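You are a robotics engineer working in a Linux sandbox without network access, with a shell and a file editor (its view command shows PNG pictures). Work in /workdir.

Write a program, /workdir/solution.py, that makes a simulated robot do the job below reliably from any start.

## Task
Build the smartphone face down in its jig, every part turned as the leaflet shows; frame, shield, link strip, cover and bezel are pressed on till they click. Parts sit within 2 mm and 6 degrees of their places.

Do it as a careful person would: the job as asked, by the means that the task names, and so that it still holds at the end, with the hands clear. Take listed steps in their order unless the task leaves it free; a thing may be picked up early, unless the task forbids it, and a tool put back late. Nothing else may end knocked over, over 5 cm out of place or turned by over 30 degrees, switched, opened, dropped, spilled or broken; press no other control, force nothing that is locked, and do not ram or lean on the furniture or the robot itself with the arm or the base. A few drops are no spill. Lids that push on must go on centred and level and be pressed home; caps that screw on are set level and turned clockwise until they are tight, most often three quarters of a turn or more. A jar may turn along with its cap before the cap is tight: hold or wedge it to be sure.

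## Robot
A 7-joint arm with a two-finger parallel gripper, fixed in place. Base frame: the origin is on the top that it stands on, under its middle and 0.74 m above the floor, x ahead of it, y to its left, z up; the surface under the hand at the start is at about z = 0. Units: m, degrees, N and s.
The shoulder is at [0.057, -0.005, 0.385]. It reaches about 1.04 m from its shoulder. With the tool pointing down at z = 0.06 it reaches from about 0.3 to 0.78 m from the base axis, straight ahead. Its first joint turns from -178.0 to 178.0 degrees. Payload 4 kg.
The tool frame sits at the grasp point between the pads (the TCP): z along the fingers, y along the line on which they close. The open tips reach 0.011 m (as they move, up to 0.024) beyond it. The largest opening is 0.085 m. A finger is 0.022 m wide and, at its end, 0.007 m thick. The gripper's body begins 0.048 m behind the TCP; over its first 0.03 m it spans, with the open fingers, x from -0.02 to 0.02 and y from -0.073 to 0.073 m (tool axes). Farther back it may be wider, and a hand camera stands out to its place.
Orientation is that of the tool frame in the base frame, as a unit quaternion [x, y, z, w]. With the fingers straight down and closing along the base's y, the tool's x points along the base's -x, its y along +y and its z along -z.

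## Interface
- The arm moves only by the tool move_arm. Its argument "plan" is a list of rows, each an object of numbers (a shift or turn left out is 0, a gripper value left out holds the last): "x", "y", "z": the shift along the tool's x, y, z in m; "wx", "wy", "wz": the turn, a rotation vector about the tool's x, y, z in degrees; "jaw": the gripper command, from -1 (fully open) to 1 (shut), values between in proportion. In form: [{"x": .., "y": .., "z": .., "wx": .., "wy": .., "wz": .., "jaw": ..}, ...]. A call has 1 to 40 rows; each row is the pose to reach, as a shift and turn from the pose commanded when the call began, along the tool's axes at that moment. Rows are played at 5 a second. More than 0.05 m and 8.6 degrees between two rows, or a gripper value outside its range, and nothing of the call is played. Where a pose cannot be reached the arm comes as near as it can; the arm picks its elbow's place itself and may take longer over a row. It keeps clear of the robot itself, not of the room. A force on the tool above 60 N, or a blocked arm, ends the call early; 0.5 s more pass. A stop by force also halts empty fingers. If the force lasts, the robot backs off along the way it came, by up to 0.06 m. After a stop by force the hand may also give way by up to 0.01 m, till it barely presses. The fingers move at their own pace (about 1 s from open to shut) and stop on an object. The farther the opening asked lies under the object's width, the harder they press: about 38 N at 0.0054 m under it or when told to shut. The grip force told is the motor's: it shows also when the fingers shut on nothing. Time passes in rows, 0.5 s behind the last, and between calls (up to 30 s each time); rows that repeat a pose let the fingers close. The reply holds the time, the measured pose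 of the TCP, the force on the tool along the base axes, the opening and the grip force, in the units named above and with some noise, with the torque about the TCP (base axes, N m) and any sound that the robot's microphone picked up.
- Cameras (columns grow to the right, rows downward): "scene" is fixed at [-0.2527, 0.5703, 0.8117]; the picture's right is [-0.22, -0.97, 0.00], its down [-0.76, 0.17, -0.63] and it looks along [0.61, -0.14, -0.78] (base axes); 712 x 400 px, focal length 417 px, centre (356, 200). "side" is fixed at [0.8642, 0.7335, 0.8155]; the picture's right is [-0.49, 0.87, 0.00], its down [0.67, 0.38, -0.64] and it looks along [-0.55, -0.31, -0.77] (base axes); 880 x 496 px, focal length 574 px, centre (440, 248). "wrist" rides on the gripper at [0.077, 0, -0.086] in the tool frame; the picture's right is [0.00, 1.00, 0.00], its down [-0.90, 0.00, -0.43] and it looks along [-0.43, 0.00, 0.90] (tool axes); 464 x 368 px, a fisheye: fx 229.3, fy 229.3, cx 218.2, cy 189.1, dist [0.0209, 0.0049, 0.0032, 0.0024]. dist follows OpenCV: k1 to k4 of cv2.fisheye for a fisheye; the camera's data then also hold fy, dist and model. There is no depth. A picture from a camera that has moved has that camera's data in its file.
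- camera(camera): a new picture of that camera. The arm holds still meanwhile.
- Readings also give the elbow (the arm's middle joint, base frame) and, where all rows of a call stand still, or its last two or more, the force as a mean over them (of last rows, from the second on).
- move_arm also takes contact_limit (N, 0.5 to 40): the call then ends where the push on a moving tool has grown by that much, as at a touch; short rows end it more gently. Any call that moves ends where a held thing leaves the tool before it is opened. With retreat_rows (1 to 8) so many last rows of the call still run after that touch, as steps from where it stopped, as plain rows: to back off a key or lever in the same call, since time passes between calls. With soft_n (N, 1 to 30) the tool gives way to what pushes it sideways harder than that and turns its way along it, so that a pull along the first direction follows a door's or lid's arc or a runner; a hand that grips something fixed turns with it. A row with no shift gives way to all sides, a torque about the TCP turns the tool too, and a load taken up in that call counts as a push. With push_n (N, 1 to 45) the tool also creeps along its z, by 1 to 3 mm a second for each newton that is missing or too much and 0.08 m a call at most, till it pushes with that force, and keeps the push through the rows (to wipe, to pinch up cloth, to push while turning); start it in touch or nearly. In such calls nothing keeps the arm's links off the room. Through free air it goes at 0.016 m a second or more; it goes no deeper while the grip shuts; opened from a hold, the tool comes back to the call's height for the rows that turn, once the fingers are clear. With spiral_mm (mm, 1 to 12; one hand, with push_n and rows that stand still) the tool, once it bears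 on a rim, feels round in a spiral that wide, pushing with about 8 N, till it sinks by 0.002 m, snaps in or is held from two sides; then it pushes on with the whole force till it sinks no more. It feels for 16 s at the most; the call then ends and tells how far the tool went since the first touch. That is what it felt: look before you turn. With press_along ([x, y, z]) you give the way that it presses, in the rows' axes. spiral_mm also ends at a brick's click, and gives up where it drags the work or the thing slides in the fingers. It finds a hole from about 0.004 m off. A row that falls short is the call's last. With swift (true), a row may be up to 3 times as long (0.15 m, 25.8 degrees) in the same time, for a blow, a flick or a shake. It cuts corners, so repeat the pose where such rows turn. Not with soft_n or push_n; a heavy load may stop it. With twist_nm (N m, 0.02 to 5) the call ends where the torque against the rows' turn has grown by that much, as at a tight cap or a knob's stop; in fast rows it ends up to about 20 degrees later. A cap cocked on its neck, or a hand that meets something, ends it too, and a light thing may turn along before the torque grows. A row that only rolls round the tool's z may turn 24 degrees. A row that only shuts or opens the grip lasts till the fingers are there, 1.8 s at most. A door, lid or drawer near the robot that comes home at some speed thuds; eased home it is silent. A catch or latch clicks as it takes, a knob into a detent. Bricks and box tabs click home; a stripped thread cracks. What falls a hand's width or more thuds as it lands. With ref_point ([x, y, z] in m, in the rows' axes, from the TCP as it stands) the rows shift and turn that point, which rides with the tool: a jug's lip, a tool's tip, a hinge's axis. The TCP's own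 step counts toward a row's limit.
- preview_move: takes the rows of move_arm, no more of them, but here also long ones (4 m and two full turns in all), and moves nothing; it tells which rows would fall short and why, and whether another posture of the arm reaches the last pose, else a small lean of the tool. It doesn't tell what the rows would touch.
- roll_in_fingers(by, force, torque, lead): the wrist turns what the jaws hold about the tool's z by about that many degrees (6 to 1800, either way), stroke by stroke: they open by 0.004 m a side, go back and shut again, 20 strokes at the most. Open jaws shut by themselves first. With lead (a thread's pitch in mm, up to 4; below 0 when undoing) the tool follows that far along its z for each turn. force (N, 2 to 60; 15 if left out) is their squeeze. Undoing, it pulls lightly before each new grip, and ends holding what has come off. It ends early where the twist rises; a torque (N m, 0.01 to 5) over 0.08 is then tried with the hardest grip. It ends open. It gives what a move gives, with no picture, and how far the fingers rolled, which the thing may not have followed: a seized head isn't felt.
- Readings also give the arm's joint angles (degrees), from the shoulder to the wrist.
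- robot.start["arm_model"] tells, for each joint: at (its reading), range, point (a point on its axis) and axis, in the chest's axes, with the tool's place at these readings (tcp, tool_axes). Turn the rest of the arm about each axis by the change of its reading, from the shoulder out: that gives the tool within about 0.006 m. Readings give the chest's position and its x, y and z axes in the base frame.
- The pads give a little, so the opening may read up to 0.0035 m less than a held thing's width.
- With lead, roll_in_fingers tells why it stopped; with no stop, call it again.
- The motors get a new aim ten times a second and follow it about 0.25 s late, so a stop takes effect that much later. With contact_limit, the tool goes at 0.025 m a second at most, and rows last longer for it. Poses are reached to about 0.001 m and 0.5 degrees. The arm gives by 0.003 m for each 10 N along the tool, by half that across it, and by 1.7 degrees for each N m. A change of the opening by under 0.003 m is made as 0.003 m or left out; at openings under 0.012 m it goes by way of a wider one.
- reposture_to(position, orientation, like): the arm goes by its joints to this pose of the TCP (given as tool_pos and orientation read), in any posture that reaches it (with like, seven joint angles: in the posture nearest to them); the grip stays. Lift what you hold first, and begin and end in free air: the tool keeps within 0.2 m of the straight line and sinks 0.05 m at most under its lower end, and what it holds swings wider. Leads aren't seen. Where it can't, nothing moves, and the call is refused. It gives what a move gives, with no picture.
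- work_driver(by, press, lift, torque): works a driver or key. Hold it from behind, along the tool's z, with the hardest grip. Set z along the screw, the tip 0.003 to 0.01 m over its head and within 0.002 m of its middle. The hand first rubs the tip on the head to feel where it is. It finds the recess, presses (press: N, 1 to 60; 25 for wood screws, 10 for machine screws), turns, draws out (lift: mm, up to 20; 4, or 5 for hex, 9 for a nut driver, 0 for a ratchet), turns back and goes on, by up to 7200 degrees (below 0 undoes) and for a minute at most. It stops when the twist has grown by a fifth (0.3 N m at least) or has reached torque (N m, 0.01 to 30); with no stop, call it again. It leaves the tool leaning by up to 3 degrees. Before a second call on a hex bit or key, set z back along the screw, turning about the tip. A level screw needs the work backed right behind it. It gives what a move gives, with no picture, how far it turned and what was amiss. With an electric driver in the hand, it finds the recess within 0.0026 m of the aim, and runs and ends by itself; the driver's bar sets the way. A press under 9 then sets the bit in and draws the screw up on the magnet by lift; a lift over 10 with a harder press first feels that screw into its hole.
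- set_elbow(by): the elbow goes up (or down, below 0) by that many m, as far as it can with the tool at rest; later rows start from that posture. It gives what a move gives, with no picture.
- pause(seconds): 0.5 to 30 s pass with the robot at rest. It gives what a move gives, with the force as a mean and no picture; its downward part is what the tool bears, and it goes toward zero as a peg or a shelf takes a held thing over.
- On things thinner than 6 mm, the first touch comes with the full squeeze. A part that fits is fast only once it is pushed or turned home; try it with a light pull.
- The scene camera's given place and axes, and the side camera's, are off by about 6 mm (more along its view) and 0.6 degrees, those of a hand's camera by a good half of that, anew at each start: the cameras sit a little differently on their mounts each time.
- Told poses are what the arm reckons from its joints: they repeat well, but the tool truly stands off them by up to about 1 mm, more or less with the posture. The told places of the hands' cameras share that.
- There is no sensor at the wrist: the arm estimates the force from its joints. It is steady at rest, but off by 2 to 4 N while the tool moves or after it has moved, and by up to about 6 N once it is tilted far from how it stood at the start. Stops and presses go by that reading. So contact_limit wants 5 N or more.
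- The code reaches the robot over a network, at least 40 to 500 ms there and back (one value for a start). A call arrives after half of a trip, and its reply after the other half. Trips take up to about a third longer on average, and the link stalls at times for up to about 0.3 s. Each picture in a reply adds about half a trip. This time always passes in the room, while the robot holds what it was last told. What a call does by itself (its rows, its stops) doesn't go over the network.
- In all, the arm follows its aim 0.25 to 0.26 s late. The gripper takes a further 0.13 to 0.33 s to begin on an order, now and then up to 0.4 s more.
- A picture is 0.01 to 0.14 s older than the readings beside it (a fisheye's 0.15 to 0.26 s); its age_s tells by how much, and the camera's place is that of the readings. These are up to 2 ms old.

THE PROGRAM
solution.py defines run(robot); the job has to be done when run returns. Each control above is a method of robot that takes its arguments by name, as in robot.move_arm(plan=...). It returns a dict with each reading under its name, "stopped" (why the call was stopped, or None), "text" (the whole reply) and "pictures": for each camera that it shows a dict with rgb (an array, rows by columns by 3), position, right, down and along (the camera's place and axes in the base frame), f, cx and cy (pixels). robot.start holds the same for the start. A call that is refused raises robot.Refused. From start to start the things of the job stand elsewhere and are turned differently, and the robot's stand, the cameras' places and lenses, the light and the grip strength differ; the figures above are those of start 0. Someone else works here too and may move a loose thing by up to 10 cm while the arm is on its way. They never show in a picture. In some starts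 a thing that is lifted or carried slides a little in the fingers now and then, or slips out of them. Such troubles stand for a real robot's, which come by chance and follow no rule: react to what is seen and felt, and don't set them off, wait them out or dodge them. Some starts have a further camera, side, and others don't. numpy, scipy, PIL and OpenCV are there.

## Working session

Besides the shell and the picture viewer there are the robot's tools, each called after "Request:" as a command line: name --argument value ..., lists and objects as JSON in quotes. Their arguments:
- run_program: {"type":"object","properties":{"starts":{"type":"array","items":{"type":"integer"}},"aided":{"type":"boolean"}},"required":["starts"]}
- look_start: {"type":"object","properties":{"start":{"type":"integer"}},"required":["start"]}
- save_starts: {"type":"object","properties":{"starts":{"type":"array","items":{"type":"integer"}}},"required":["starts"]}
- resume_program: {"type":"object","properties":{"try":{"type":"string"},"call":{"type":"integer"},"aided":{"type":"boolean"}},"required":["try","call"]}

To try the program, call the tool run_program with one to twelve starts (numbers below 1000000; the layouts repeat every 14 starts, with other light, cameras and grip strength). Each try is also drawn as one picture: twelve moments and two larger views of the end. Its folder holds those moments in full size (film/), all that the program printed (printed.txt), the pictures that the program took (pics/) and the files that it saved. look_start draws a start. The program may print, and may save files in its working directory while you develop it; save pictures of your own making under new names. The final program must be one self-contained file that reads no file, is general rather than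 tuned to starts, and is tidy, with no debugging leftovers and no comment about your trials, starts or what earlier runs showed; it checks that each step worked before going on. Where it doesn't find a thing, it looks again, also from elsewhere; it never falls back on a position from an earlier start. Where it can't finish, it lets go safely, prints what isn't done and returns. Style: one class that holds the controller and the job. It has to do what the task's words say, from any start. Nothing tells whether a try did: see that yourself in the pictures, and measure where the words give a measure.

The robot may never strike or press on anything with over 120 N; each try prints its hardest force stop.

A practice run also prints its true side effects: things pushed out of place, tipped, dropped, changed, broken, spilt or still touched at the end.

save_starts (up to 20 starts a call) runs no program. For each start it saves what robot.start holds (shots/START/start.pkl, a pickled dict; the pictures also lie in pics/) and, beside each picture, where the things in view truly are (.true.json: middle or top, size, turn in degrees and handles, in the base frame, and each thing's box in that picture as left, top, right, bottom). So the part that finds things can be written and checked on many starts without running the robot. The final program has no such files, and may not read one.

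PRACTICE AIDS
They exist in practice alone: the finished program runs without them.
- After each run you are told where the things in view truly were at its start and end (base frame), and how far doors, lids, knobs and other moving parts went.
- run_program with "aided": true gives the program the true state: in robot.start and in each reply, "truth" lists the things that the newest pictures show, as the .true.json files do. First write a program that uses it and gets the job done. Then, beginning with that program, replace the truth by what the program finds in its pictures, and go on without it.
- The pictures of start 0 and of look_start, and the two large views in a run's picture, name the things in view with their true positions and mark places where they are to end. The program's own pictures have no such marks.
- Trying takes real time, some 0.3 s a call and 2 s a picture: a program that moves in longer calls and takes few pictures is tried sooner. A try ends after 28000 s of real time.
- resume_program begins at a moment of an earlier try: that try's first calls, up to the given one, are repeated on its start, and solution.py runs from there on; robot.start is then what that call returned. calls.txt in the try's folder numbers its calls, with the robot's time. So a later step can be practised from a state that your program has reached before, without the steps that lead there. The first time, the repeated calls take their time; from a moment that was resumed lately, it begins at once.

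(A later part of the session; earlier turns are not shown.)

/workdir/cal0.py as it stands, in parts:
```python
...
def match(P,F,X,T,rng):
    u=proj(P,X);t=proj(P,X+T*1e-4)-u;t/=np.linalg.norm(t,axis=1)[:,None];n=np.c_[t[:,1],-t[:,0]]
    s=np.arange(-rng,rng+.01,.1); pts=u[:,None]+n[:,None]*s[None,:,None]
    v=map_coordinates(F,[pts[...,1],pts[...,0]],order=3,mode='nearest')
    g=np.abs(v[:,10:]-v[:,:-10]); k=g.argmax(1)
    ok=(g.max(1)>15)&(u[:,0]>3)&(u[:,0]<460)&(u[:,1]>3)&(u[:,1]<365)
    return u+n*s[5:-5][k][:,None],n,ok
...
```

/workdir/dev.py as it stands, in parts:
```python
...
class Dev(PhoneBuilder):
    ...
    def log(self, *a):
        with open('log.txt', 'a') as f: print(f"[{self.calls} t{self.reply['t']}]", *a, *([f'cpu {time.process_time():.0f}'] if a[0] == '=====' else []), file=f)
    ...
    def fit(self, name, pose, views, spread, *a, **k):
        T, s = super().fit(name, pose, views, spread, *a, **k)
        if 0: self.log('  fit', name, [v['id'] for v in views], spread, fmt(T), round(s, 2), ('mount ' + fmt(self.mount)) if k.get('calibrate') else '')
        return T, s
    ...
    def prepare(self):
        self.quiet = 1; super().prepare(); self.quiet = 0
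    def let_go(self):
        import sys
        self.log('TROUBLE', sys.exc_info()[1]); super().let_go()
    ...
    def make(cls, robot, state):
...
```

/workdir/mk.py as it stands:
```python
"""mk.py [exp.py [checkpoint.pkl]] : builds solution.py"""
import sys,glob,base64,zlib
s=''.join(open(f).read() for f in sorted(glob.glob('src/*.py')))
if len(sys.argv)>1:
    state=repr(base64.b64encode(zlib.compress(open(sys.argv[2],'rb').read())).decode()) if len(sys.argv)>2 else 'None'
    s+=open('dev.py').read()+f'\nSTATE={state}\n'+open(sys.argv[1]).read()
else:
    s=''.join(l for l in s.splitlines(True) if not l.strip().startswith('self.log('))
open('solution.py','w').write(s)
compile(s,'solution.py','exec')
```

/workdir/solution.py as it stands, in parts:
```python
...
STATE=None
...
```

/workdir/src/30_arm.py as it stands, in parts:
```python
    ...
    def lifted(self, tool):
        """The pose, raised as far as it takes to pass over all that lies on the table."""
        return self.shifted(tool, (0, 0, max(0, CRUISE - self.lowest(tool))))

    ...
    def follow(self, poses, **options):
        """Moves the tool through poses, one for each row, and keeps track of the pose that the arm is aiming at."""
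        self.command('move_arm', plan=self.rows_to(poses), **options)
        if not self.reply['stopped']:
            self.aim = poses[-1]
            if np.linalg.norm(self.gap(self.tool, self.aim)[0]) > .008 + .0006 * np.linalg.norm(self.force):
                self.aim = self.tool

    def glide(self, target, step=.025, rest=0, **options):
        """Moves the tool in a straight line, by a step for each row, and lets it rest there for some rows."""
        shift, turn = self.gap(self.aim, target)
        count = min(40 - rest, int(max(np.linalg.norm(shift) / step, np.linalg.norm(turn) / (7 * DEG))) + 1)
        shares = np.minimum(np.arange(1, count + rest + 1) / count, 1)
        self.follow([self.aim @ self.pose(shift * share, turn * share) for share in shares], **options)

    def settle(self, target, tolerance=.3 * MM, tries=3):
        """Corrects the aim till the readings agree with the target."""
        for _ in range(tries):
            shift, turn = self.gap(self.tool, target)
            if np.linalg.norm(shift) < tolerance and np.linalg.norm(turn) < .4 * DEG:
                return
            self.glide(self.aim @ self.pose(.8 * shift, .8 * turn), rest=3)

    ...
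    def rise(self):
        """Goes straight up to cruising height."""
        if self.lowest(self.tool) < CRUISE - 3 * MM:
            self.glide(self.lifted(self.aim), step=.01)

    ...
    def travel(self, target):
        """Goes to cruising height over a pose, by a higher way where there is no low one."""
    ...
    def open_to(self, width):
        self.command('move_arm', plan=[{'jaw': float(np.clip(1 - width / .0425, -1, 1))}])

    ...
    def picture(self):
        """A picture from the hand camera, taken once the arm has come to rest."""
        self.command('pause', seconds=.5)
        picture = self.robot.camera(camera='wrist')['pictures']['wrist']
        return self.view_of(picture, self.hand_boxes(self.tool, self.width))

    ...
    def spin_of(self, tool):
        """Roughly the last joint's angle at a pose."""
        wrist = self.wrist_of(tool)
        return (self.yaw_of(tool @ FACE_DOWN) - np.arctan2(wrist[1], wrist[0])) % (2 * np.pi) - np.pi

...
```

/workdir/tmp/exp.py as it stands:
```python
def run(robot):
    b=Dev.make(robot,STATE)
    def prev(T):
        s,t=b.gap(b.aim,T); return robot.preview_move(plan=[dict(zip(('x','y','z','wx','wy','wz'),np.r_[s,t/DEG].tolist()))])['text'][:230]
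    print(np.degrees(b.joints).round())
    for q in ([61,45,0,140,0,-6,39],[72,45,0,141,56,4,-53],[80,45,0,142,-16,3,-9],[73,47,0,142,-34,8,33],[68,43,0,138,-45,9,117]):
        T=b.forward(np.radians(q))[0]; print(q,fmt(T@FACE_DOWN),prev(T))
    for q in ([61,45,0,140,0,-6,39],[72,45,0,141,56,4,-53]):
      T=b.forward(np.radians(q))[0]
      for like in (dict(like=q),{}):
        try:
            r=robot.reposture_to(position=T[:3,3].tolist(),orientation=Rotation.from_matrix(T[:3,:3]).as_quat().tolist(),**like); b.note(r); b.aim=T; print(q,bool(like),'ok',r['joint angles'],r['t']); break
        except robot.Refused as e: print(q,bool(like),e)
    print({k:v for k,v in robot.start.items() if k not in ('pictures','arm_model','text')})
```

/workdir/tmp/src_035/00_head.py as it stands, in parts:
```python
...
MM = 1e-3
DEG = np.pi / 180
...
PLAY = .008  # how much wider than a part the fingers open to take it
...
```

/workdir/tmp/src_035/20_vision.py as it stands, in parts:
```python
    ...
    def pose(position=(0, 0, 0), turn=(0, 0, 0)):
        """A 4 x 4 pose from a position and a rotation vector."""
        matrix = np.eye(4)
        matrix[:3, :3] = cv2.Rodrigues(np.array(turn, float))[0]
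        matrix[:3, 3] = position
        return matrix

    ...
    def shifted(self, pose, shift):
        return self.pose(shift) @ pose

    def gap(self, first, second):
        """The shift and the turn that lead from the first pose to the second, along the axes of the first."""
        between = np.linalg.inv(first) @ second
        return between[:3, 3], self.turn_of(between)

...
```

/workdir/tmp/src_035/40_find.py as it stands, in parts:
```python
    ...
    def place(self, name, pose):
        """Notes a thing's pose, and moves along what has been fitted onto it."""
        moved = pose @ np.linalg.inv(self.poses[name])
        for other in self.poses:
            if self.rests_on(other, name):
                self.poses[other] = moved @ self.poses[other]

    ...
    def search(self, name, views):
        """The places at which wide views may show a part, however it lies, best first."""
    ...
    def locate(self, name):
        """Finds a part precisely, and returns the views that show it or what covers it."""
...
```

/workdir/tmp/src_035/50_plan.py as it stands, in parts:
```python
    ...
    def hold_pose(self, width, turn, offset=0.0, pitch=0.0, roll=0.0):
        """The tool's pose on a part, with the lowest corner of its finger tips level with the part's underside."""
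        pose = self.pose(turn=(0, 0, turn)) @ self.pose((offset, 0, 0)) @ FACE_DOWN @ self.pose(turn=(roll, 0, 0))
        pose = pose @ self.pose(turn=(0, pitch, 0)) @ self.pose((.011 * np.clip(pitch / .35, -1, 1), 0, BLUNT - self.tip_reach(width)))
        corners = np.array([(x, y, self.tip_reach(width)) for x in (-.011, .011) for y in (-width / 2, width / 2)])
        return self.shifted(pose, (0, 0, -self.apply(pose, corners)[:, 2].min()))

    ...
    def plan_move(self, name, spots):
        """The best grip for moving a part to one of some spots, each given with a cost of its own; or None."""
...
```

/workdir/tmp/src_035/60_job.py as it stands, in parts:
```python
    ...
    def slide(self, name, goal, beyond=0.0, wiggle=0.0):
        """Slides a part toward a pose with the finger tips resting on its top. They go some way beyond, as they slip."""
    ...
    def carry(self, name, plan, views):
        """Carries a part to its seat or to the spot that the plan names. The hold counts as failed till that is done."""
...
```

View /workdir/runs/035_start104/film.png

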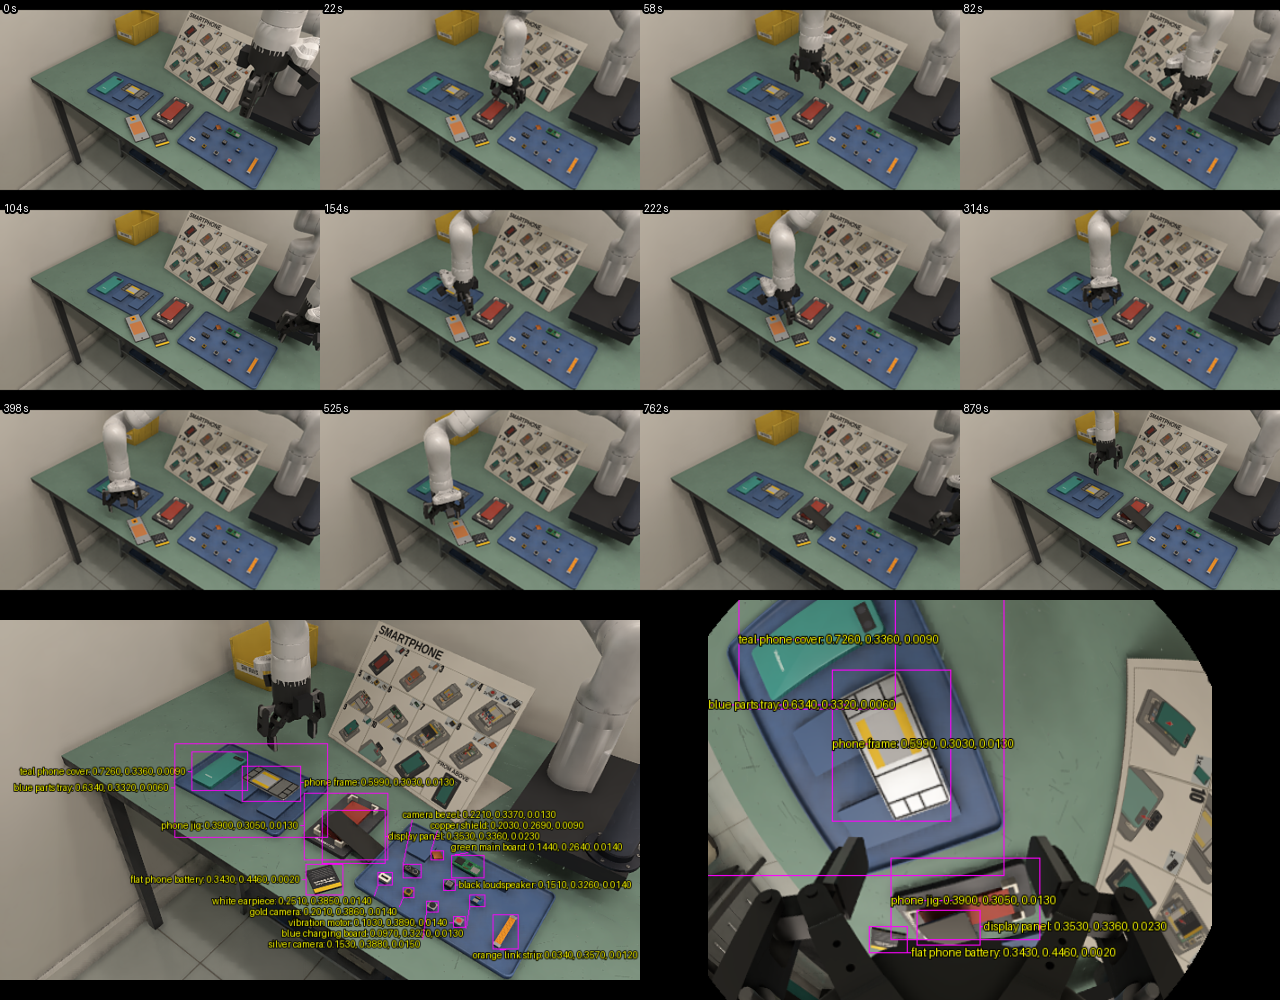

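```bash
cd /workdir && cat > gs.py <<'E'
"""grip statistics"""
import re,glob,sys,numpy as np
rows=[]
for d in sorted(sum((glob.glob(f'runs/{int(r):03d}_*') for r in sys.argv[1].split(',')),[])):
    cur=None
    for l in open(d+'/log.txt'):
        l=l.replace('np.float64','')
        m=re.match(r'\[(\d+) t[\d.]+\] PLAN (.*?) (\[.*?\]) (\[.*?\]) hold (\[.*?\]) (\[.*?\]) cost ([\d.]+) width ([\d.]+) bite (-?[\d.]+)',l)
        if m:
            cur=dict(run=d[5:].replace('_start',':'),call=int(m[1]),name=m[2],z=eval(m[3])[2],off=eval(m[5])[:2],pitch=eval(m[6])[1],roll=eval(m[6])[2],w=float(m[8])*1e3,bite=float(m[9])*1e3,out='ok',at=None,cl=None,F=None,W=None); rows.append(cur); continue
        if not cur: continue
        m=re.search(r'at grip (\[.*?\])',l)
        if m: cur['at']=eval(m[1])
        m=re.search(r'^\[(\d+).* closed (\[.*?\]) (\[.*?\]) ([\d.]+) ([\d.-]+)',l)
        if m: cur['cl']=eval(m[2]); cur['W']=float(m[4])*1e3; cur['F']=float(m[5]); cur['cc']=int(m[1])
        m=re.match(r'\[(\d+).*SLIP (\w+)',l)
        if m: cur['out']='SLIP+%d %s'%(int(m[1])-cur['cc'],m[2][:4]); cur=None; continue
        if 'TROUBLE' in l: cur['out']=l.split('TROUBLE')[1].strip()[:28]; cur=None; continue
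        if 'RATING' in l: cur=None
sel=eval('lambda r:'+(sys.argv[2] if len(sys.argv)>2 else 'True'))
for r in sorted(filter(sel,rows),key=lambda r:(r['name'],r['bite'])):
    print(f"{r['run']:8s}{r['call']:5d} {r['name']:14s} z{r['z']:5.1f} bite{r['bite']:4.1f} w{r['w']:4.1f} off{np.hypot(*r['off']):3.0f} p{r['pitch']:4.0f} r{r['roll']:4.0f}", r['at'] and f"at{r['at'][2]:5.2f} cl{r['cl'][2]:5.2f} dy{r['cl'][1]:5.2f} dW{r['W']-r['w']:5.1f} F{r['F']:5.1f}" if r['cl'] else '', r['out'])
print(len(rows))
E
python3 gs.py 34,35 "r['name'] in ('display','frame') and r['bite']<1.4 or r['name']=='display' and r['out']!='ok'"
```

```text
035:24    114 display        z  8.4 bite-0.4 w60.0 off  9 p  60 r -12 at-0.07 cl-0.73 dy-0.31 dW -2.2 F  2.3 the fingers missed the displ
035:24    134 display        z  8.3 bite-0.1 w60.0 off  6 p  49 r -15 at 0.11 cl-2.66 dy-1.34 dW -2.2 F  0.1 the fingers missed the displ
035:104   394 display        z -0.3 bite 0.3 w60.0 off  0 p   0 r   0 at-0.11 cl-1.01 dy 0.21 dW -0.3 F  8.1 SLIP+1 move
035:104   377 display        z -0.3 bite 0.4 w60.0 off  0 p   0 r   0 at 0.38 cl-0.82 dy 0.11 dW  0.0 F  8.2 SLIP+1 move
035:24    155 display        z  7.7 bite 0.4 w60.0 off 29 p  58 r -19 at 0.32 cl-1.93 dy-0.20 dW -2.2 F  0.1 the fingers missed the displ
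034:2      92 display        z 10.9 bite 0.6 w60.0 off  3 p -10 r   0 at 0.12 cl-0.16 dy-0.13 dW  0.0 F  6.3 ok
034:2      59 display        z 10.9 bite 0.7 w60.0 off  0 p   0 r   0 at 0.09 cl-1.01 dy 0.51 dW  0.0 F  5.3 SLIP+1 move
034:2      75 display        z 10.9 bite 0.7 w60.0 off  0 p   0 r   0 at 0.29 cl-0.71 dy-0.41 dW  0.0 F  6.1 SLIP+1 move
035:16     58 display        z 11.5 bite 0.7 w60.0 off  0 p   0 r   0 at 0.10 cl-0.80 dy 0.76 dW -0.1 F  8.7 SLIP+1 move
035:104   413 display        z -0.4 bite 0.8 w60.0 off 16 p  60 r  -0 at-0.09 cl-0.39 dy-0.24 dW  0.0 F  8.5 SLIP+4 repo
035:24    319 display        z  0.4 bite 1.0 w60.0 off  6 p  50 r   0 at 0.27 cl 0.01 dy-0.26 dW  0.0 F  7.1 SLIP+1 move
035:24    405 display        z  0.4 bite 1.0 w60.0 off  6 p  50 r   0 at 0.11 cl-0.01 dy-0.14 dW  0.0 F  7.4 ok
035:24    176 display        z  0.4 bite 1.2 w60.0 off 16 p  60 r  -0 at-0.01 cl-0.29 dy 0.30 dW  0.0 F  9.6 SLIP+1 move
035:24    194 display        z  0.4 bite 1.2 w60.0 off 16 p  60 r  -0 at 0.04 cl-0.11 dy 0.21 dW  0.0 F  9.4 SLIP+2 move
035:24    215 display        z  0.4 bite 1.2 w60.0 off 16 p  60 r  -0 at 0.69 cl 0.28 dy-0.79 dW  0.0 F  9.6 SLIP+2 move
035:24    235 display        z  0.4 bite 1.2 w60.0 off  4 p  60 r  -0 at-0.70 cl-0.37 dy-0.09 dW  0.0 F  9.0 SLIP+1 move
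035:24    255 display        z  0.4 bite 1.2 w60.0 off  4 p  60 r  -0 at-0.21 cl 0.38 dy 0.35 dW  0.0 F  9.3 SLIP+2 move
035:24    276 display        z  0.4 bite 1.2 w60.0 off  9 p  60 r  -0 at-1.25 cl-4.27 dy 1.58 dW -4.5 F  1.1 the fingers missed the displ
035:24    298 display        z  0.4 bite 1.2 w60.0 off  9 p  60 r  -0 at-1.51 cl-1.63 dy-0.36 dW -3.8 F  0.1 the fingers missed the displ
035:24    338 display        z  0.4 bite 1.2 w60.0 off  9 p  60 r  -0 at-1.77 cl-2.56 dy 0.69 dW -0.3 F  9.2 SLIP+1 move
035:24    367 display        z  0.3 bite 1.2 w60.0 off  4 p  60 r  -0 at-0.13 cl-0.14 dy-0.35 dW  0.0 F  9.6 SLIP+1 move
035:24    386 display        z  0.4 bite 1.2 w60.0 off  4 p  60 r  -0 at-0.21 cl-0.39 dy-0.26 dW  0.0 F  9.8 SLIP+1 move
034:0      60 display        z  5.7 bite 1.3 w60.0 off 35 p -10 r   0 at-0.17 cl-0.39 dy-0.27 dW  0.0 F 14.1 ok
035:16     76 display        z 12.3 bite 1.3 w60.0 off 25 p   0 r   0 at 0.54 cl-0.56 dy 0.30 dW -0.1 F  9.1 SLIP+1 move
035:21     88 display        z 10.9 bite 3.0 w60.0 off 25 p   0 r   0 at-0.02 cl-2.12 dy-1.15 dW  0.1 F 15.4 SLIP+1 move
035:21    104 display        z 10.9 bite 3.0 w60.0 off 25 p   0 r   0 at-0.12 cl-2.22 dy 1.05 dW  0.1 F 14.8 SLIP+1 move
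035:24     60 display        z 11.4 bite 3.0 w60.0 off  0 p   0 r   0 at-0.11 cl-0.31 dy-0.21 dW  0.0 F 11.9 SLIP+3 repo
035:27     60 display        z 11.3 bite 3.0 w60.0 off  3 p -10 r   0 at 0.00 cl-0.30 dy 0.06 dW  0.0 F 13.5 SLIP+3 repo
034:5      91 display        z 15.2 bite 3.4 w60.0 off 27 p  40 r   0 at 0.15 cl-0.38 dy 0.42 dW  0.0 F 13.2 SLIP+4 repo
035:25     99 frame          z 12.7 bite 0.6 w60.0 off 25 p   0 r   0 at-0.19 cl-0.59 dy-0.03 dW  0.1 F  6.6 ok
034:0      99 frame          z 12.2 bite 1.2 w60.0 off  0 p   0 r   0 at-0.09 cl-0.18 dy 0.53 dW  0.0 F 14.6 ok
034:12     96 frame          z 11.1 bite 1.2 w60.0 off 30 p  20 r   0 at 0.27 cl 0.11 dy-0.01 dW -0.2 F  9.4 ok
034:2     179 frame          z 10.9 bite 1.2 w60.0 off  0 p   0 r   0 at 0.10 cl-0.10 dy 0.19 dW  0.0 F  8.6 ok
034:4      95 frame          z 11.1 bite 1.2 w60.0 off 23 p  10 r   0 at-0.13 cl-0.24 dy 0.16 dW  0.1 F  7.9 ok
034:5     165 frame          z 11.1 bite 1.2 w60.0 off 15 p -10 r   0 at 0.89 cl-0.42 dy-0.47 dW  0.0 F 10.7 ok
035:15     99 frame          z 14.0 bite 1.2 w60.0 off 21 p  20 r   0 at 0.16 cl-0.20 dy 0.26 dW -0.1 F  8.3 ok
035:16    186 frame          z 11.5 bite 1.2 w60.0 off  5 p  20 r   0 at 0.31 cl 0.11 dy 0.26 dW -0.1 F  9.1 ok
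035:17    112 frame          z 12.4 bite 1.2 w60.0 off 35 p -10 r   0 at-0.26 cl-1.34 dy-0.55 dW  0.0 F  7.3 ok
035:18     98 frame          z 11.0 bite 1.2 w60.0 off 23 p -10 r   0 at-0.02 cl 0.20 dy 0.01 dW  0.0 F  8.9 ok
035:19    133 frame          z 10.9 bite 1.2 w60.0 off 15 p -10 r   0 at 0.16 cl-0.09 dy-0.15 dW  0.0 F 12.1 ok
035:21    157 frame          z 12.0 bite 1.2 w60.0 off 15 p  10 r   0 at 0.00 cl-0.27 dy 0.40 dW  0.1 F  8.9 ok
035:22     99 frame          z 12.7 bite 1.2 w60.0 off 15 p -10 r   0 at 0.05 cl-0.15 dy-0.25 dW  0.1 F  8.4 ok
035:24    446 frame          z 12.8 bite 1.2 w60.0 off  0 p   0 r   0 at 0.09 cl-0.41 dy-0.09 dW  0.0 F  9.6 SLIP+3 repo
035:24    464 frame          z 11.4 bite 1.2 w60.0 off 23 p  10 r   0 at-0.09 cl-0.28 dy 0.13 dW  0.0 F  9.5 ok
035:27    117 frame          z 12.9 bite 1.2 w60.0 off 15 p  10 r   0 at-0.06 cl-0.94 dy 0.05 dW  0.0 F  7.1 ok
035:28    103 frame          z 12.2 bite 1.2 w60.0 off 13 p   0 r   0 at 0.39 cl 0.29 dy-0.07 dW -0.1 F  6.9 ok
274
```

```bash
cd /workdir && python3 gs.py 35 "r['name'] not in ('display','frame') and (r['out']!='ok' or r['bite']<1.2)"
```

```text
035:15    408 battery        z  7.8 bite 1.2 w52.1 off  0 p   0 r   0 at-0.13 cl-0.81 dy-0.28 dW -3.3 F  1.4 the fingers missed the batte
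035:15    427 battery        z  7.8 bite 1.2 w52.1 off  0 p   0 r   0 at 0.39 cl 0.15 dy-0.48 dW  0.4 F 11.8 SLIP+2 move
035:15    447 battery        z  8.8 bite 1.2 w52.1 off  2 p  10 r   0 at 0.35 cl-0.78 dy-0.09 dW -3.3 F  0.2 the fingers missed the batte
035:15    467 battery        z  8.2 bite 1.2 w52.1 off  2 p -10 r   0 at-0.10 cl-0.31 dy-0.18 dW  0.4 F  9.4 SLIP+3 repo
035:19    506 battery        z  8.1 bite 1.2 w52.1 off  0 p   0 r   0 at-0.20 cl-0.96 dy 0.13 dW -3.7 F  1.2 the fingers missed the batte
035:21    694 battery        z  7.2 bite 1.2 w52.1 off  0 p   0 r   0 at-0.29 cl-3.43 dy 0.70 dW -4.1 F  0.3 the fingers missed the batte
035:22    502 battery        z  6.3 bite 1.2 w54.7 off  3 p  10 r   0 at-0.14 cl-0.26 dy-0.33 dW  0.4 F 10.4 the battery has shifted in t
035:27    456 battery        z  0.2 bite 1.2 w52.1 off  0 p   0 r   0 at 0.16 cl 0.36 dy 0.06 dW -3.6 F  0.0 the fingers missed the batte
035:27    493 battery        z  0.2 bite 1.2 w52.1 off  0 p   0 r   0 at 0.26 cl 0.16 dy-0.19 dW  0.2 F 10.4 SLIP+3 repo
035:18    196 charging board z 11.0 bite 1.2 w14.8 off  0 p   0 r   0 at 0.33 cl 0.23 dy 0.39 dW  0.8 F 15.0 SLIP+2 move
035:21    259 charging board z 10.9 bite 1.2 w14.8 off  0 p   0 r   0 at-0.27 cl-3.47 dy-0.09 dW -4.4 F  0.0 the fingers missed the charg
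035:21    285 charging board z 10.9 bite 1.2 w14.8 off  0 p   0 r   0 at-0.07 cl-0.17 dy 0.17 dW  0.8 F 15.6 SLIP+2 move
035:21    429 charging board z 27.5 bite 1.2 w14.8 off  0 p  10 r   0 at-0.27 cl-1.24 dy-0.50 dW -4.0 F  0.1 the fingers missed the charg
035:22    207 charging board z 10.9 bite 1.2 w14.8 off  0 p   0 r   0 at-0.17 cl-0.17 dy 0.20 dW  0.3 F 11.1 the charging board has shift
035:25    198 charging board z 11.4 bite 1.2 w14.8 off  0 p   0 r   0 at-0.37 cl-3.37 dy 0.44 dW -3.6 F  0.0 the fingers missed the charg
035:19   1004 cover          z  3.5 bite-0.1 w60.0 off 27 p  40 r   8 at 0.06 cl 0.19 dy-0.33 dW  0.4 F  9.1 ok
035:27    897 cover          z  4.2 bite 4.0 w60.0 off 11 p  30 r   0 at 0.09 cl-0.12 dy 0.02 dW  0.0 F 13.7 SLIP+2 move
035:19    438 gold camera    z 27.1 bite 1.3 w14.6 off  2 p  10 r   0 at-0.12 cl-1.68 dy-0.21 dW -3.8 F  1.0 the fingers missed the gold 
035:17    662 link strip     z 38.1 bite 1.9 w10.0 off  0 p   0 r   0 at-0.27 cl-0.27 dy 0.07 dW -4.5 F  0.0 the fingers missed the link 
035:24   1005 link strip     z 11.4 bite 1.9 w10.0 off 27 p  10 r  -6 at 0.38 cl 0.38 dy 0.19 dW  2.2 F 20.6 the fingers missed the link 
035:27    820 main board     z 31.8 bite 1.1 w52.3 off  0 p   0 r   0 at 0.39 cl 0.29 dy-0.20 dW  0.0 F  8.9 ok
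035:17    742 main board     z 30.9 bite 1.2 w52.3 off  0 p   0 r   0 at-0.05 cl-0.15 dy 0.48 dW  0.1 F  7.4 SLIP+1 move
035:25    644 shield         z  3.6 bite 0.2 w18.5 off 13 p  60 r  -0 at-0.08 cl-0.22 dy 0.00 dW  0.0 F  6.9 ok
035:16    620 shield         z 11.5 bite 0.5 w19.5 off  0 p   0 r   0 at-0.50 cl-0.10 dy 0.07 dW -3.0 F  0.0 the fingers missed the shiel
035:25    606 shield         z  4.4 bite 0.5 w18.5 off  0 p   0 r   0 at-2.26 cl-2.46 dy 0.18 dW -3.4 F  0.3 the fingers missed the shiel
035:104   116 shield         z 12.0 bite 1.3 w18.5 off  5 p -20 r   3 at-0.35 cl-0.14 dy-0.43 dW -3.7 F  0.0 the fingers missed the shiel
035:15    595 shield         z 10.8 bite 2.0 w19.5 off  3 p   0 r   0 at-4.80 cl-4.70 dy 0.28 dW -4.7 F  0.0 the fingers missed the shiel
035:104   194 shield         z 15.7 bite 2.7 w18.5 off  0 p   0 r   0 at 0.07 cl-0.23 dy-0.64 dW -6.0 F  0.0 the fingers missed the shiel
223
```

```bash
cd /workdir && ls runs/035_start104 | grep -v '^v' ; grep -E '^(37[0-9]) ' runs/035_start104/trace.txt | cut -c1-120; grep -n -m3 '' runs/035_start104/calls.txt; python3 gs.py 35 "r['name'] in ('battery','charging board','main board','shield','link strip') and r['out']=='ok'" | awk '{ $1="";$2=""; print }' | cut -c1-110 | head -90
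```

```text
calls.txt
ck_0085_display.pkl
film
film.png
log.txt
pics
printed.txt
solution.py
trace.txt
371 484.4 move_arm 1 {} [444.7, 394.2, 58.7] [-129.9, -0.0, 0.1] w 0.0853 0.0 F [-2.65, -1.07, -0.5] q [45.5, 57.2, -0.3
372 490.0 reposture_to 0 {} [427.5, 518.0, 58.4] [150.2, -0.1, 0.0] w 0.0853 0.0 F [-0.5, -0.6, 0.6] q [54.8, 65.9, 0.8,
373 491.2 pause 0 {'seconds': 0.5} [427.6, 517.9, 58.6] [150.2, -0.1, 0.0] w 0.0853 0.0 F [-0.52, -0.57, 0.66] q [54.8, 
375 493.5 reposture_to 0 {} [384.8, 444.1, 58.7] [149.7, -0.1, -0.1] w 0.0853 0.0 F [-0.8, 1.0, -1.8] q [54.0, 57.1, 0.7
376 494.7 pause 0 {'seconds': 0.5} [384.9, 444.0, 58.2] [149.7, -0.1, 0.0] w 0.0853 0.1 F [-0.73, 0.98, -1.81] q [54.0, 
378 497.2 move_arm 1 {} [384.9, 444.0, 58.3] [149.7, -0.1, 0.0] w 0.0684 0.1 F [-0.7, 0.98, -1.82] q [54.0, 57.1, 0.7, 8
379 498.1 move_arm 1 {} [384.9, 443.8, 64.3] [149.7, -0.1, 0.0] w 0.0684 0.0 F [-1.2, 1.2, -2.2] q [54.0, 56.5, 0.7, 84.
1:1 1.1 s move_arm
2:2 1.3 s camera
3:3 1.7 s camera
  battery z 7.8 bite 1.2 w52.1 off 2 p 10 r 0 at 0.21 cl 0.10 dy 0.03 dW 0.4 F 10.3 ok
  battery z 0.5 bite 1.2 w52.1 off 0 p 0 r 0 at-0.24 cl-0.34 dy-0.02 dW 0.3 F 9.8 ok
  battery z -0.1 bite 1.2 w52.1 off 0 p 0 r 0 at 0.06 cl-0.04 dy 0.15 dW 0.3 F 7.5 ok
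  battery z 5.8 bite 1.2 w52.1 off 0 p 0 r 0 at-0.40 cl-0.02 dy-0.45 dW 0.3 F 12.6 ok
  battery z 8.7 bite 1.2 w52.1 off 0 p 0 r 0 at-0.12 cl-0.47 dy-0.56 dW 0.3 F 12.6 ok
  battery z 7.2 bite 1.2 w52.1 off 0 p 0 r 0 at 0.66 cl 0.66 dy-0.03 dW 0.3 F 12.4 ok
  battery z 12.2 bite 1.2 w52.1 off 0 p 0 r 0 at 0.73 cl 0.64 dy 0.35 dW 0.5 F 10.9 ok
  battery z 9.8 bite 1.2 w52.1 off 11 p 0 r 0 at 0.15 cl 0.15 dy-0.20 dW 0.3 F 13.1 ok
  battery z 11.4 bite 1.2 w52.1 off 0 p 0 r 0 at 0.17 cl 0.17 dy-0.04 dW 0.4 F 7.5 ok
  battery z 8.1 bite 1.2 w54.7 off 3 p 10 r 0 at 0.28 cl 0.09 dy-0.47 dW 0.5 F 13.4 ok
  battery z 25.9 bite 1.2 w52.1 off 2 p 10 r 0 at 0.23 cl-0.85 dy 0.45 dW 0.2 F 9.5 ok
  battery z -0.3 bite 1.2 w52.1 off 0 p 0 r 0 at 0.06 cl-0.04 dy-0.05 dW 0.3 F 7.8 ok
  charging board z 10.9 bite 1.2 w14.8 off 0 p 0 r 0 at 0.43 cl 0.43 dy 0.10 dW 0.7 F 12.3 ok
  charging board z 11.5 bite 1.2 w14.8 off 0 p 0 r 0 at 0.53 cl 0.53 dy-0.24 dW 0.9 F 12.5 ok
  charging board z 10.9 bite 1.2 w14.8 off 2 p 0 r 0 at-0.37 cl-0.37 dy-0.12 dW 0.8 F 10.0 ok
  charging board z 11.0 bite 1.2 w14.8 off 0 p 0 r 0 at-0.37 cl-0.37 dy 0.69 dW 0.8 F 12.8 ok
  charging board z 10.5 bite 1.2 w14.8 off 0 p 0 r 0 at 0.63 cl 0.63 dy 0.26 dW 0.4 F 15.6 ok
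  charging board z 10.9 bite 1.2 w14.8 off 0 p -10 r 0 at-0.19 cl-0.09 dy 0.14 dW 0.4 F 14.4 ok
  charging board z 10.9 bite 1.2 w14.8 off 0 p 0 r 0 at 0.24 cl 0.24 dy 0.22 dW 0.7 F 13.5 ok
  charging board z 11.4 bite 1.2 w14.8 off 0 p 0 r 0 at 0.13 cl 0.13 dy 0.09 dW 0.4 F 12.0 ok
  charging board z 11.4 bite 1.2 w14.8 off 0 p 0 r 0 at 0.13 cl 0.03 dy 0.19 dW 0.8 F 10.6 ok
  charging board z 11.2 bite 1.2 w14.8 off 0 p 0 r 0 at-0.07 cl-0.17 dy 0.54 dW 0.3 F 13.5 ok
  charging board z 10.7 bite 1.2 w14.8 off 0 p 0 r 0 at-0.07 cl-0.07 dy 0.08 dW 0.9 F 7.8 ok
  charging board z 6.9 bite 2.0 w20.1 off 2 p -10 r 0 at 0.26 cl 0.20 dy-0.14 dW 0.3 F 17.8 ok
  link strip z 10.9 bite 1.9 w10.0 off 0 p 0 r 0 at 0.06 cl 0.06 dy-0.19 dW 0.0 F 14.0 ok
  link strip z 11.5 bite 1.9 w10.0 off 0 p 0 r 0 at-0.14 cl-0.14 dy-0.00 dW 0.1 F 18.5 ok
  link strip z 32.1 bite 1.9 w10.0 off 11 p 10 r 0 at 0.18 cl 0.08 dy-0.38 dW 0.1 F 19.9 ok
  link strip z 32.2 bite 1.9 w10.0 off 11 p 10 r 0 at 0.17 cl 0.17 dy 0.09 dW 0.1 F 19.8 ok
  link strip z 10.9 bite 1.9 w10.0 off 0 p 0 r 0 at-0.04 cl-0.04 dy 0.04 dW 0.1 F 15.0 ok
  link strip z 37.6 bite 1.9 w10.0 off 0 p 0 r 0 at-0.06 cl-0.06 dy-0.69 dW 0.1 F 15.9 ok
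  link strip z 11.0 bite 1.9 w10.0 off 0 p 0 r 0 at-0.43 cl-0.53 dy 0.16 dW 0.0 F 20.3 ok
  link strip z 10.5 bite 1.9 w10.0 off 0 p 0 r 0 at-0.13 cl-0.13 dy 0.17 dW 0.0 F 22.1 ok
  link strip z 10.9 bite 1.9 w10.0 off 0 p 0 r 0 at-0.44 cl-0.44 dy 0.05 dW 0.0 F 19.7 ok
  link strip z 10.9 bite 1.9 w10.0 off 0 p 0 r 0 at-0.13 cl-0.23 dy 0.17 dW 0.1 F 17.8 ok
  link strip z 11.4 bite 1.9 w10.0 off 19 p 0 r 0 at 0.26 cl 0.16 dy 0.58 dW -0.1 F 20.7 ok
  link strip z 11.4 bite 1.9 w10.0 off 0 p 0 r 0 at-0.24 cl-0.24 dy 0.02 dW -0.1 F 21.2 ok
  link strip z 11.2 bite 1.9 w10.0 off 0 p 0 r 0 at 0.26 cl 0.46 dy 0.33 dW 0.1 F 19.6 ok
  link strip z 10.7 bite 1.9 w10.0 off 0 p 0 r 0 at-0.04 cl-0.04 dy 0.07 dW 0.1 F 10.0 ok
  main board z 31.8 bite 1.1 w52.3 off 0 p 0 r 0 at 0.39 cl 0.29 dy-0.20 dW 0.0 F 8.9 ok
  main board z 30.4 bite 1.2 w52.3 off 3 p 0 r 0 at 0.12 cl 0.12 dy-0.29 dW 0.6 F 11.5 ok
  main board z 30.7 bite 1.2 w52.3 off 0 p 0 r 0 at-0.21 cl-0.31 dy-0.02 dW 0.1 F 9.3 ok
  main board z 30.9 bite 1.2 w52.3 off 0 p 0 r 0 at-0.45 cl-0.45 dy 0.07 dW 0.1 F 6.7 ok
  main board z 30.7 bite 1.2 w52.3 off 3 p 0 r 0 at-0.22 cl-0.32 dy 0.09 dW 0.1 F 9.7 ok
  main board z 29.3 bite 1.2 w52.3 off 0 p 0 r 0 at-0.15 cl-0.35 dy-0.26 dW 0.1 F 12.0 ok
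  main board z 30.0 bite 1.2 w52.3 off 0 p 0 r 0 at-0.44 cl-0.54 dy 0.10 dW 0.1 F 12.4 ok
  main board z 30.4 bite 1.2 w52.3 off 0 p 0 r 0 at 0.67 cl 0.27 dy 0.26 dW 0.3 F 10.3 ok
  main board z 31.9 bite 1.2 w52.3 off 0 p 0 r 0 at 0.29 cl 0.19 dy 0.06 dW 0.1 F 10.0 ok
  main board z 31.5 bite 1.2 w52.3 off 0 p 0 r 0 at-0.30 cl-0.30 dy 0.05 dW 0.2 F 6.3 ok
  main board z 31.4 bite 1.2 w52.3 off 0 p 0 r 0 at-0.07 cl-0.17 dy 0.10 dW 0.1 F 7.2 ok
  main board z 10.9 bite 2.0 w26.2 off 0 p 0 r 0 at-0.14 cl-0.14 dy 0.02 dW 0.1 F 12.5 ok
  main board z 11.5 bite 2.0 w52.3 off 0 p 0 r 0 at 0.23 cl 0.13 dy-0.33 dW 0.1 F 12.2 ok
  main board z 10.9 bite 2.0 w26.2 off 3 p -20 r 0 at 0.55 cl 0.55 dy 0.51 dW 0.2 F 9.7 ok
  main board z 11.0 bite 2.0 w52.3 off 0 p 0 r 0 at-0.37 cl-0.37 dy-0.01 dW 0.1 F 15.1 ok
  main board z 10.5 bite 2.0 w52.3 off 0 p 0 r 0 at 0.13 cl 0.03 dy 0.25 dW 0.1 F 16.1 ok
  main board z 10.9 bite 2.0 w26.2 off 0 p 0 r 0 at 0.26 cl 0.26 dy 0.22 dW 0.2 F 15.3 ok
  main board z 10.9 bite 2.0 w26.2 off 0 p 0 r 0 at-0.24 cl-0.34 dy-0.04 dW 0.1 F 13.6 ok
  main board z 11.4 bite 2.0 w52.3 off 8 p 0 r 0 at 0.03 cl-0.07 dy-0.04 dW 0.1 F 15.4 ok
  main board z 11.4 bite 2.0 w52.3 off 2 p -10 r 0 at 0.18 cl 0.08 dy 0.09 dW 0.2 F 9.5 ok
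  main board z 11.2 bite 2.0 w26.2 off 0 p 0 r 0 at 0.36 cl 0.36 dy-0.26 dW 0.2 F 15.2 ok
  main board z 10.7 bite 2.0 w26.2 off 0 p 0 r 0 at 0.16 cl 0.16 dy 0.51 dW 0.3 F 8.5 ok
  shield z 3.6 bite 0.2 w18.5 off 13 p 60 r -0 at-0.08 cl-0.22 dy 0.00 dW 0.0 F 6.9 ok
  shield z 10.9 bite 1.4 w18.5 off 6 p -10 r 0 at-0.18 cl-0.15 dy 0.07 dW 0.0 F 12.1 ok
  shield z 9.8 bite 1.7 w18.5 off 3 p 20 r 0 at-0.34 cl-0.34 dy 0.10 dW 0.3 F 13.1 ok
  shield z 9.3 bite 1.8 w18.5 off 6 p 40 r -0 at 0.23 cl 0.09 dy-0.30 dW -0.1 F 9.8 ok
  shield z 10.8 bite 2.0 w19.5 off 5 p 0 r 0 at-0.40 cl 0.20 dy-0.17 dW 0.1 F 12.0 ok
  shield z 11.0 bite 2.0 w19.5 off 2 p 0 r 0 at 0.10 cl 0.10 dy 0.31 dW 0.1 F 15.1 ok
  shield z 10.5 bite 2.0 w19.5 off 2 p 0 r 0 at-0.10 cl-0.10 dy 0.03 dW 0.1 F 18.8 ok
  shield z 8.2 bite 2.0 w18.5 off 5 p 20 r 0 at 0.11 cl 0.11 dy 0.01 dW -0.1 F 14.1 ok
  shield z 11.4 bite 2.0 w19.5 off 3 p -30 r 0 at-0.01 cl-0.06 dy-0.25 dW 0.3 F 13.1 ok
  shield z 35.4 bite 2.0 w19.5 off 2 p -10 r 0 at-0.05 cl-0.97 dy-0.05 dW 0.3 F 15.3 ok
  shield z 9.5 bite 2.0 w18.5 off 2 p -10 r 0 at-0.36 cl-0.24 dy 0.09 dW 0.0 F 13.3 ok
  shield z 10.7 bite 2.0 w19.5 off 2 p 0 r 0 at 0.10 cl 0.10 dy-0.24 dW 0.1 F 8.4 ok
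 
```

```bash
cd /workdir && cat > e_g.py <<'E'
def trial(b,name,turn,lift,squeeze,pitch,play=PLAY):
    w,l=b.models[name]['shape'][0,2:4]; width=w if turn%2 else l
    hold=b.shifted(b.hold_pose(width,turn*np.pi/2,0,pitch*DEG),(0,0,lift*MM))
    if abs(b.spin_of(b.poses[name]@hold)-b.joints[6])>1.7: hold=b.pose(turn=(0,0,np.pi))@hold
    b.open_to(width+play)
    b.glide(b.lifted(b.poses[name]@hold)) if np.linalg.norm(b.gap(b.tool,b.poses[name]@hold)[1])<.3 and np.linalg.norm(b.gap(b.tool,b.poses[name]@hold)[0])<.08 else b.travel(b.poses[name]@hold)
    v=b.picture(); pose,share=b.fit(name,b.poses[name],[v],(6,6,.02,.05,.05,6),(10,8,6,4,3,2,2))
    if share<.4: b.open_to(.085); b.locate(name); return
    b.place(name,pose); tool=pose@hold
    b.glide(b.shifted(tool,(0,0,.008)),step=.012); b.glide(tool,step=2*MM,rest=3)
    if lift>-1: b.settle(tool,.5*MM,1)
    z0=b.tool[2,3]-tool[2,3]+lift*MM; b.open_to(width-squeeze*MM); z1=b.tool[2,3]-tool[2,3]+lift*MM
    s=f'TRIAL {name} lift {lift} sq {squeeze} p {pitch} play {play*1e3:.0f} z0 {z0/MM:.2f} z1 {z1/MM:.2f} dW {(b.width-width)/MM:.1f} F {b.reply["gripper_force"]} Fz {b.force[2]:.1f}'
    if b.reply['gripper_force']<2: b.log(s,'MISS'); b.open_to(width+play); b.rise(); return
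    a=b.aim; stage='lift'
    b.held,b.held_width,b.grip=name,b.width,np.linalg.inv(b.tool)@pose
    try:
        up=b.shifted(b.tool,(0,0,.006)); b.glide(up,step=.003); stage='shake'; F1=b.reply['gripper_force']
        b.follow([up@b.pose(p) for p in [(.025,0,0),(-.025,0,0),(0,.025,0),(0,-.025,0),(0,0,-.03),(0,0,0),(0,0,0),(0,0,0)]]); 
        b.log(s,'F1',F1,'F2',b.reply['gripper_force'],'dW2',round((b.width-width)/MM,1),'OK')
        b.glide(b.shifted(up,(0,0,-.006)),step=.002); b.held=None; b.open_to(width+play); b.poses[name]=pose
    except Trouble: b.log(s,'SLIP',stage); b.astray.clear(); b.poses[name]=pose; b.open_to(width+play)
    b.rise()
def run(robot):
    b=Dev.make(robot,STATE)
    rng=np.random.default_rng(int(robot.start['pictures']['wrist']['rgb'].sum()))
    try:
        b.prepare()
        spot=b.poses['jig']@b.pose((0,-.14,0),(0,0,np.pi/2))
        for name in ('display','battery','charging board'):
            b.open_to(.085); views=b.locate(name)
            if name!='charging board':
                for k in range(4):
                    try:
                        plan=b.plan_move(name,[(spot,0),(spot@b.pose(turn=(0,0,np.pi)),0)]); b.carry(name,plan,views); break
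                    except Trouble: b.let_go(); b.open_to(.085); views=b.locate(name)
                b.open_to(.085); b.locate(name); b.poses[name][2,3]=b.table
            if name=='display': T=[(1,l,s,p) for l in (0,-1.5,-3.5) for s in (1.3,2,3,5) for p in (0,10)]; n=16
            elif name=='battery': T=[(1,l,s,0) for l in (.5,1.5,2,2.6) for s in (2,2.8,3.5,5)]; n=10
            else: T=[(0,l,s,0) for l in (-.3,.4,1.1,1.7) for s in (2,2.8,3.5,5)]; n=10
            for i in rng.permutation(len(T))[:n]:
                try: trial(b,name,*T[i])
                except Trouble as e: b.log('trouble',e); b.let_go()
            if name=='display':
                try:
                    b.open_to(.085); b.locate(name); b.slide(name,b.shifted(b.poses[name],b.poses['jig'][:3,0]*.0)) if 0 else None
                except Trouble: pass
                spot=b.poses['large tray']@b.pose((0,0,.011))
                spot=b.poses['jig']@b.pose((.13,-.15,0),(0,0,0))
    except Exception: print(traceback.format_exc()[-700:])
E
python3 mk.py e_g.py
```

```text
(no output)
```

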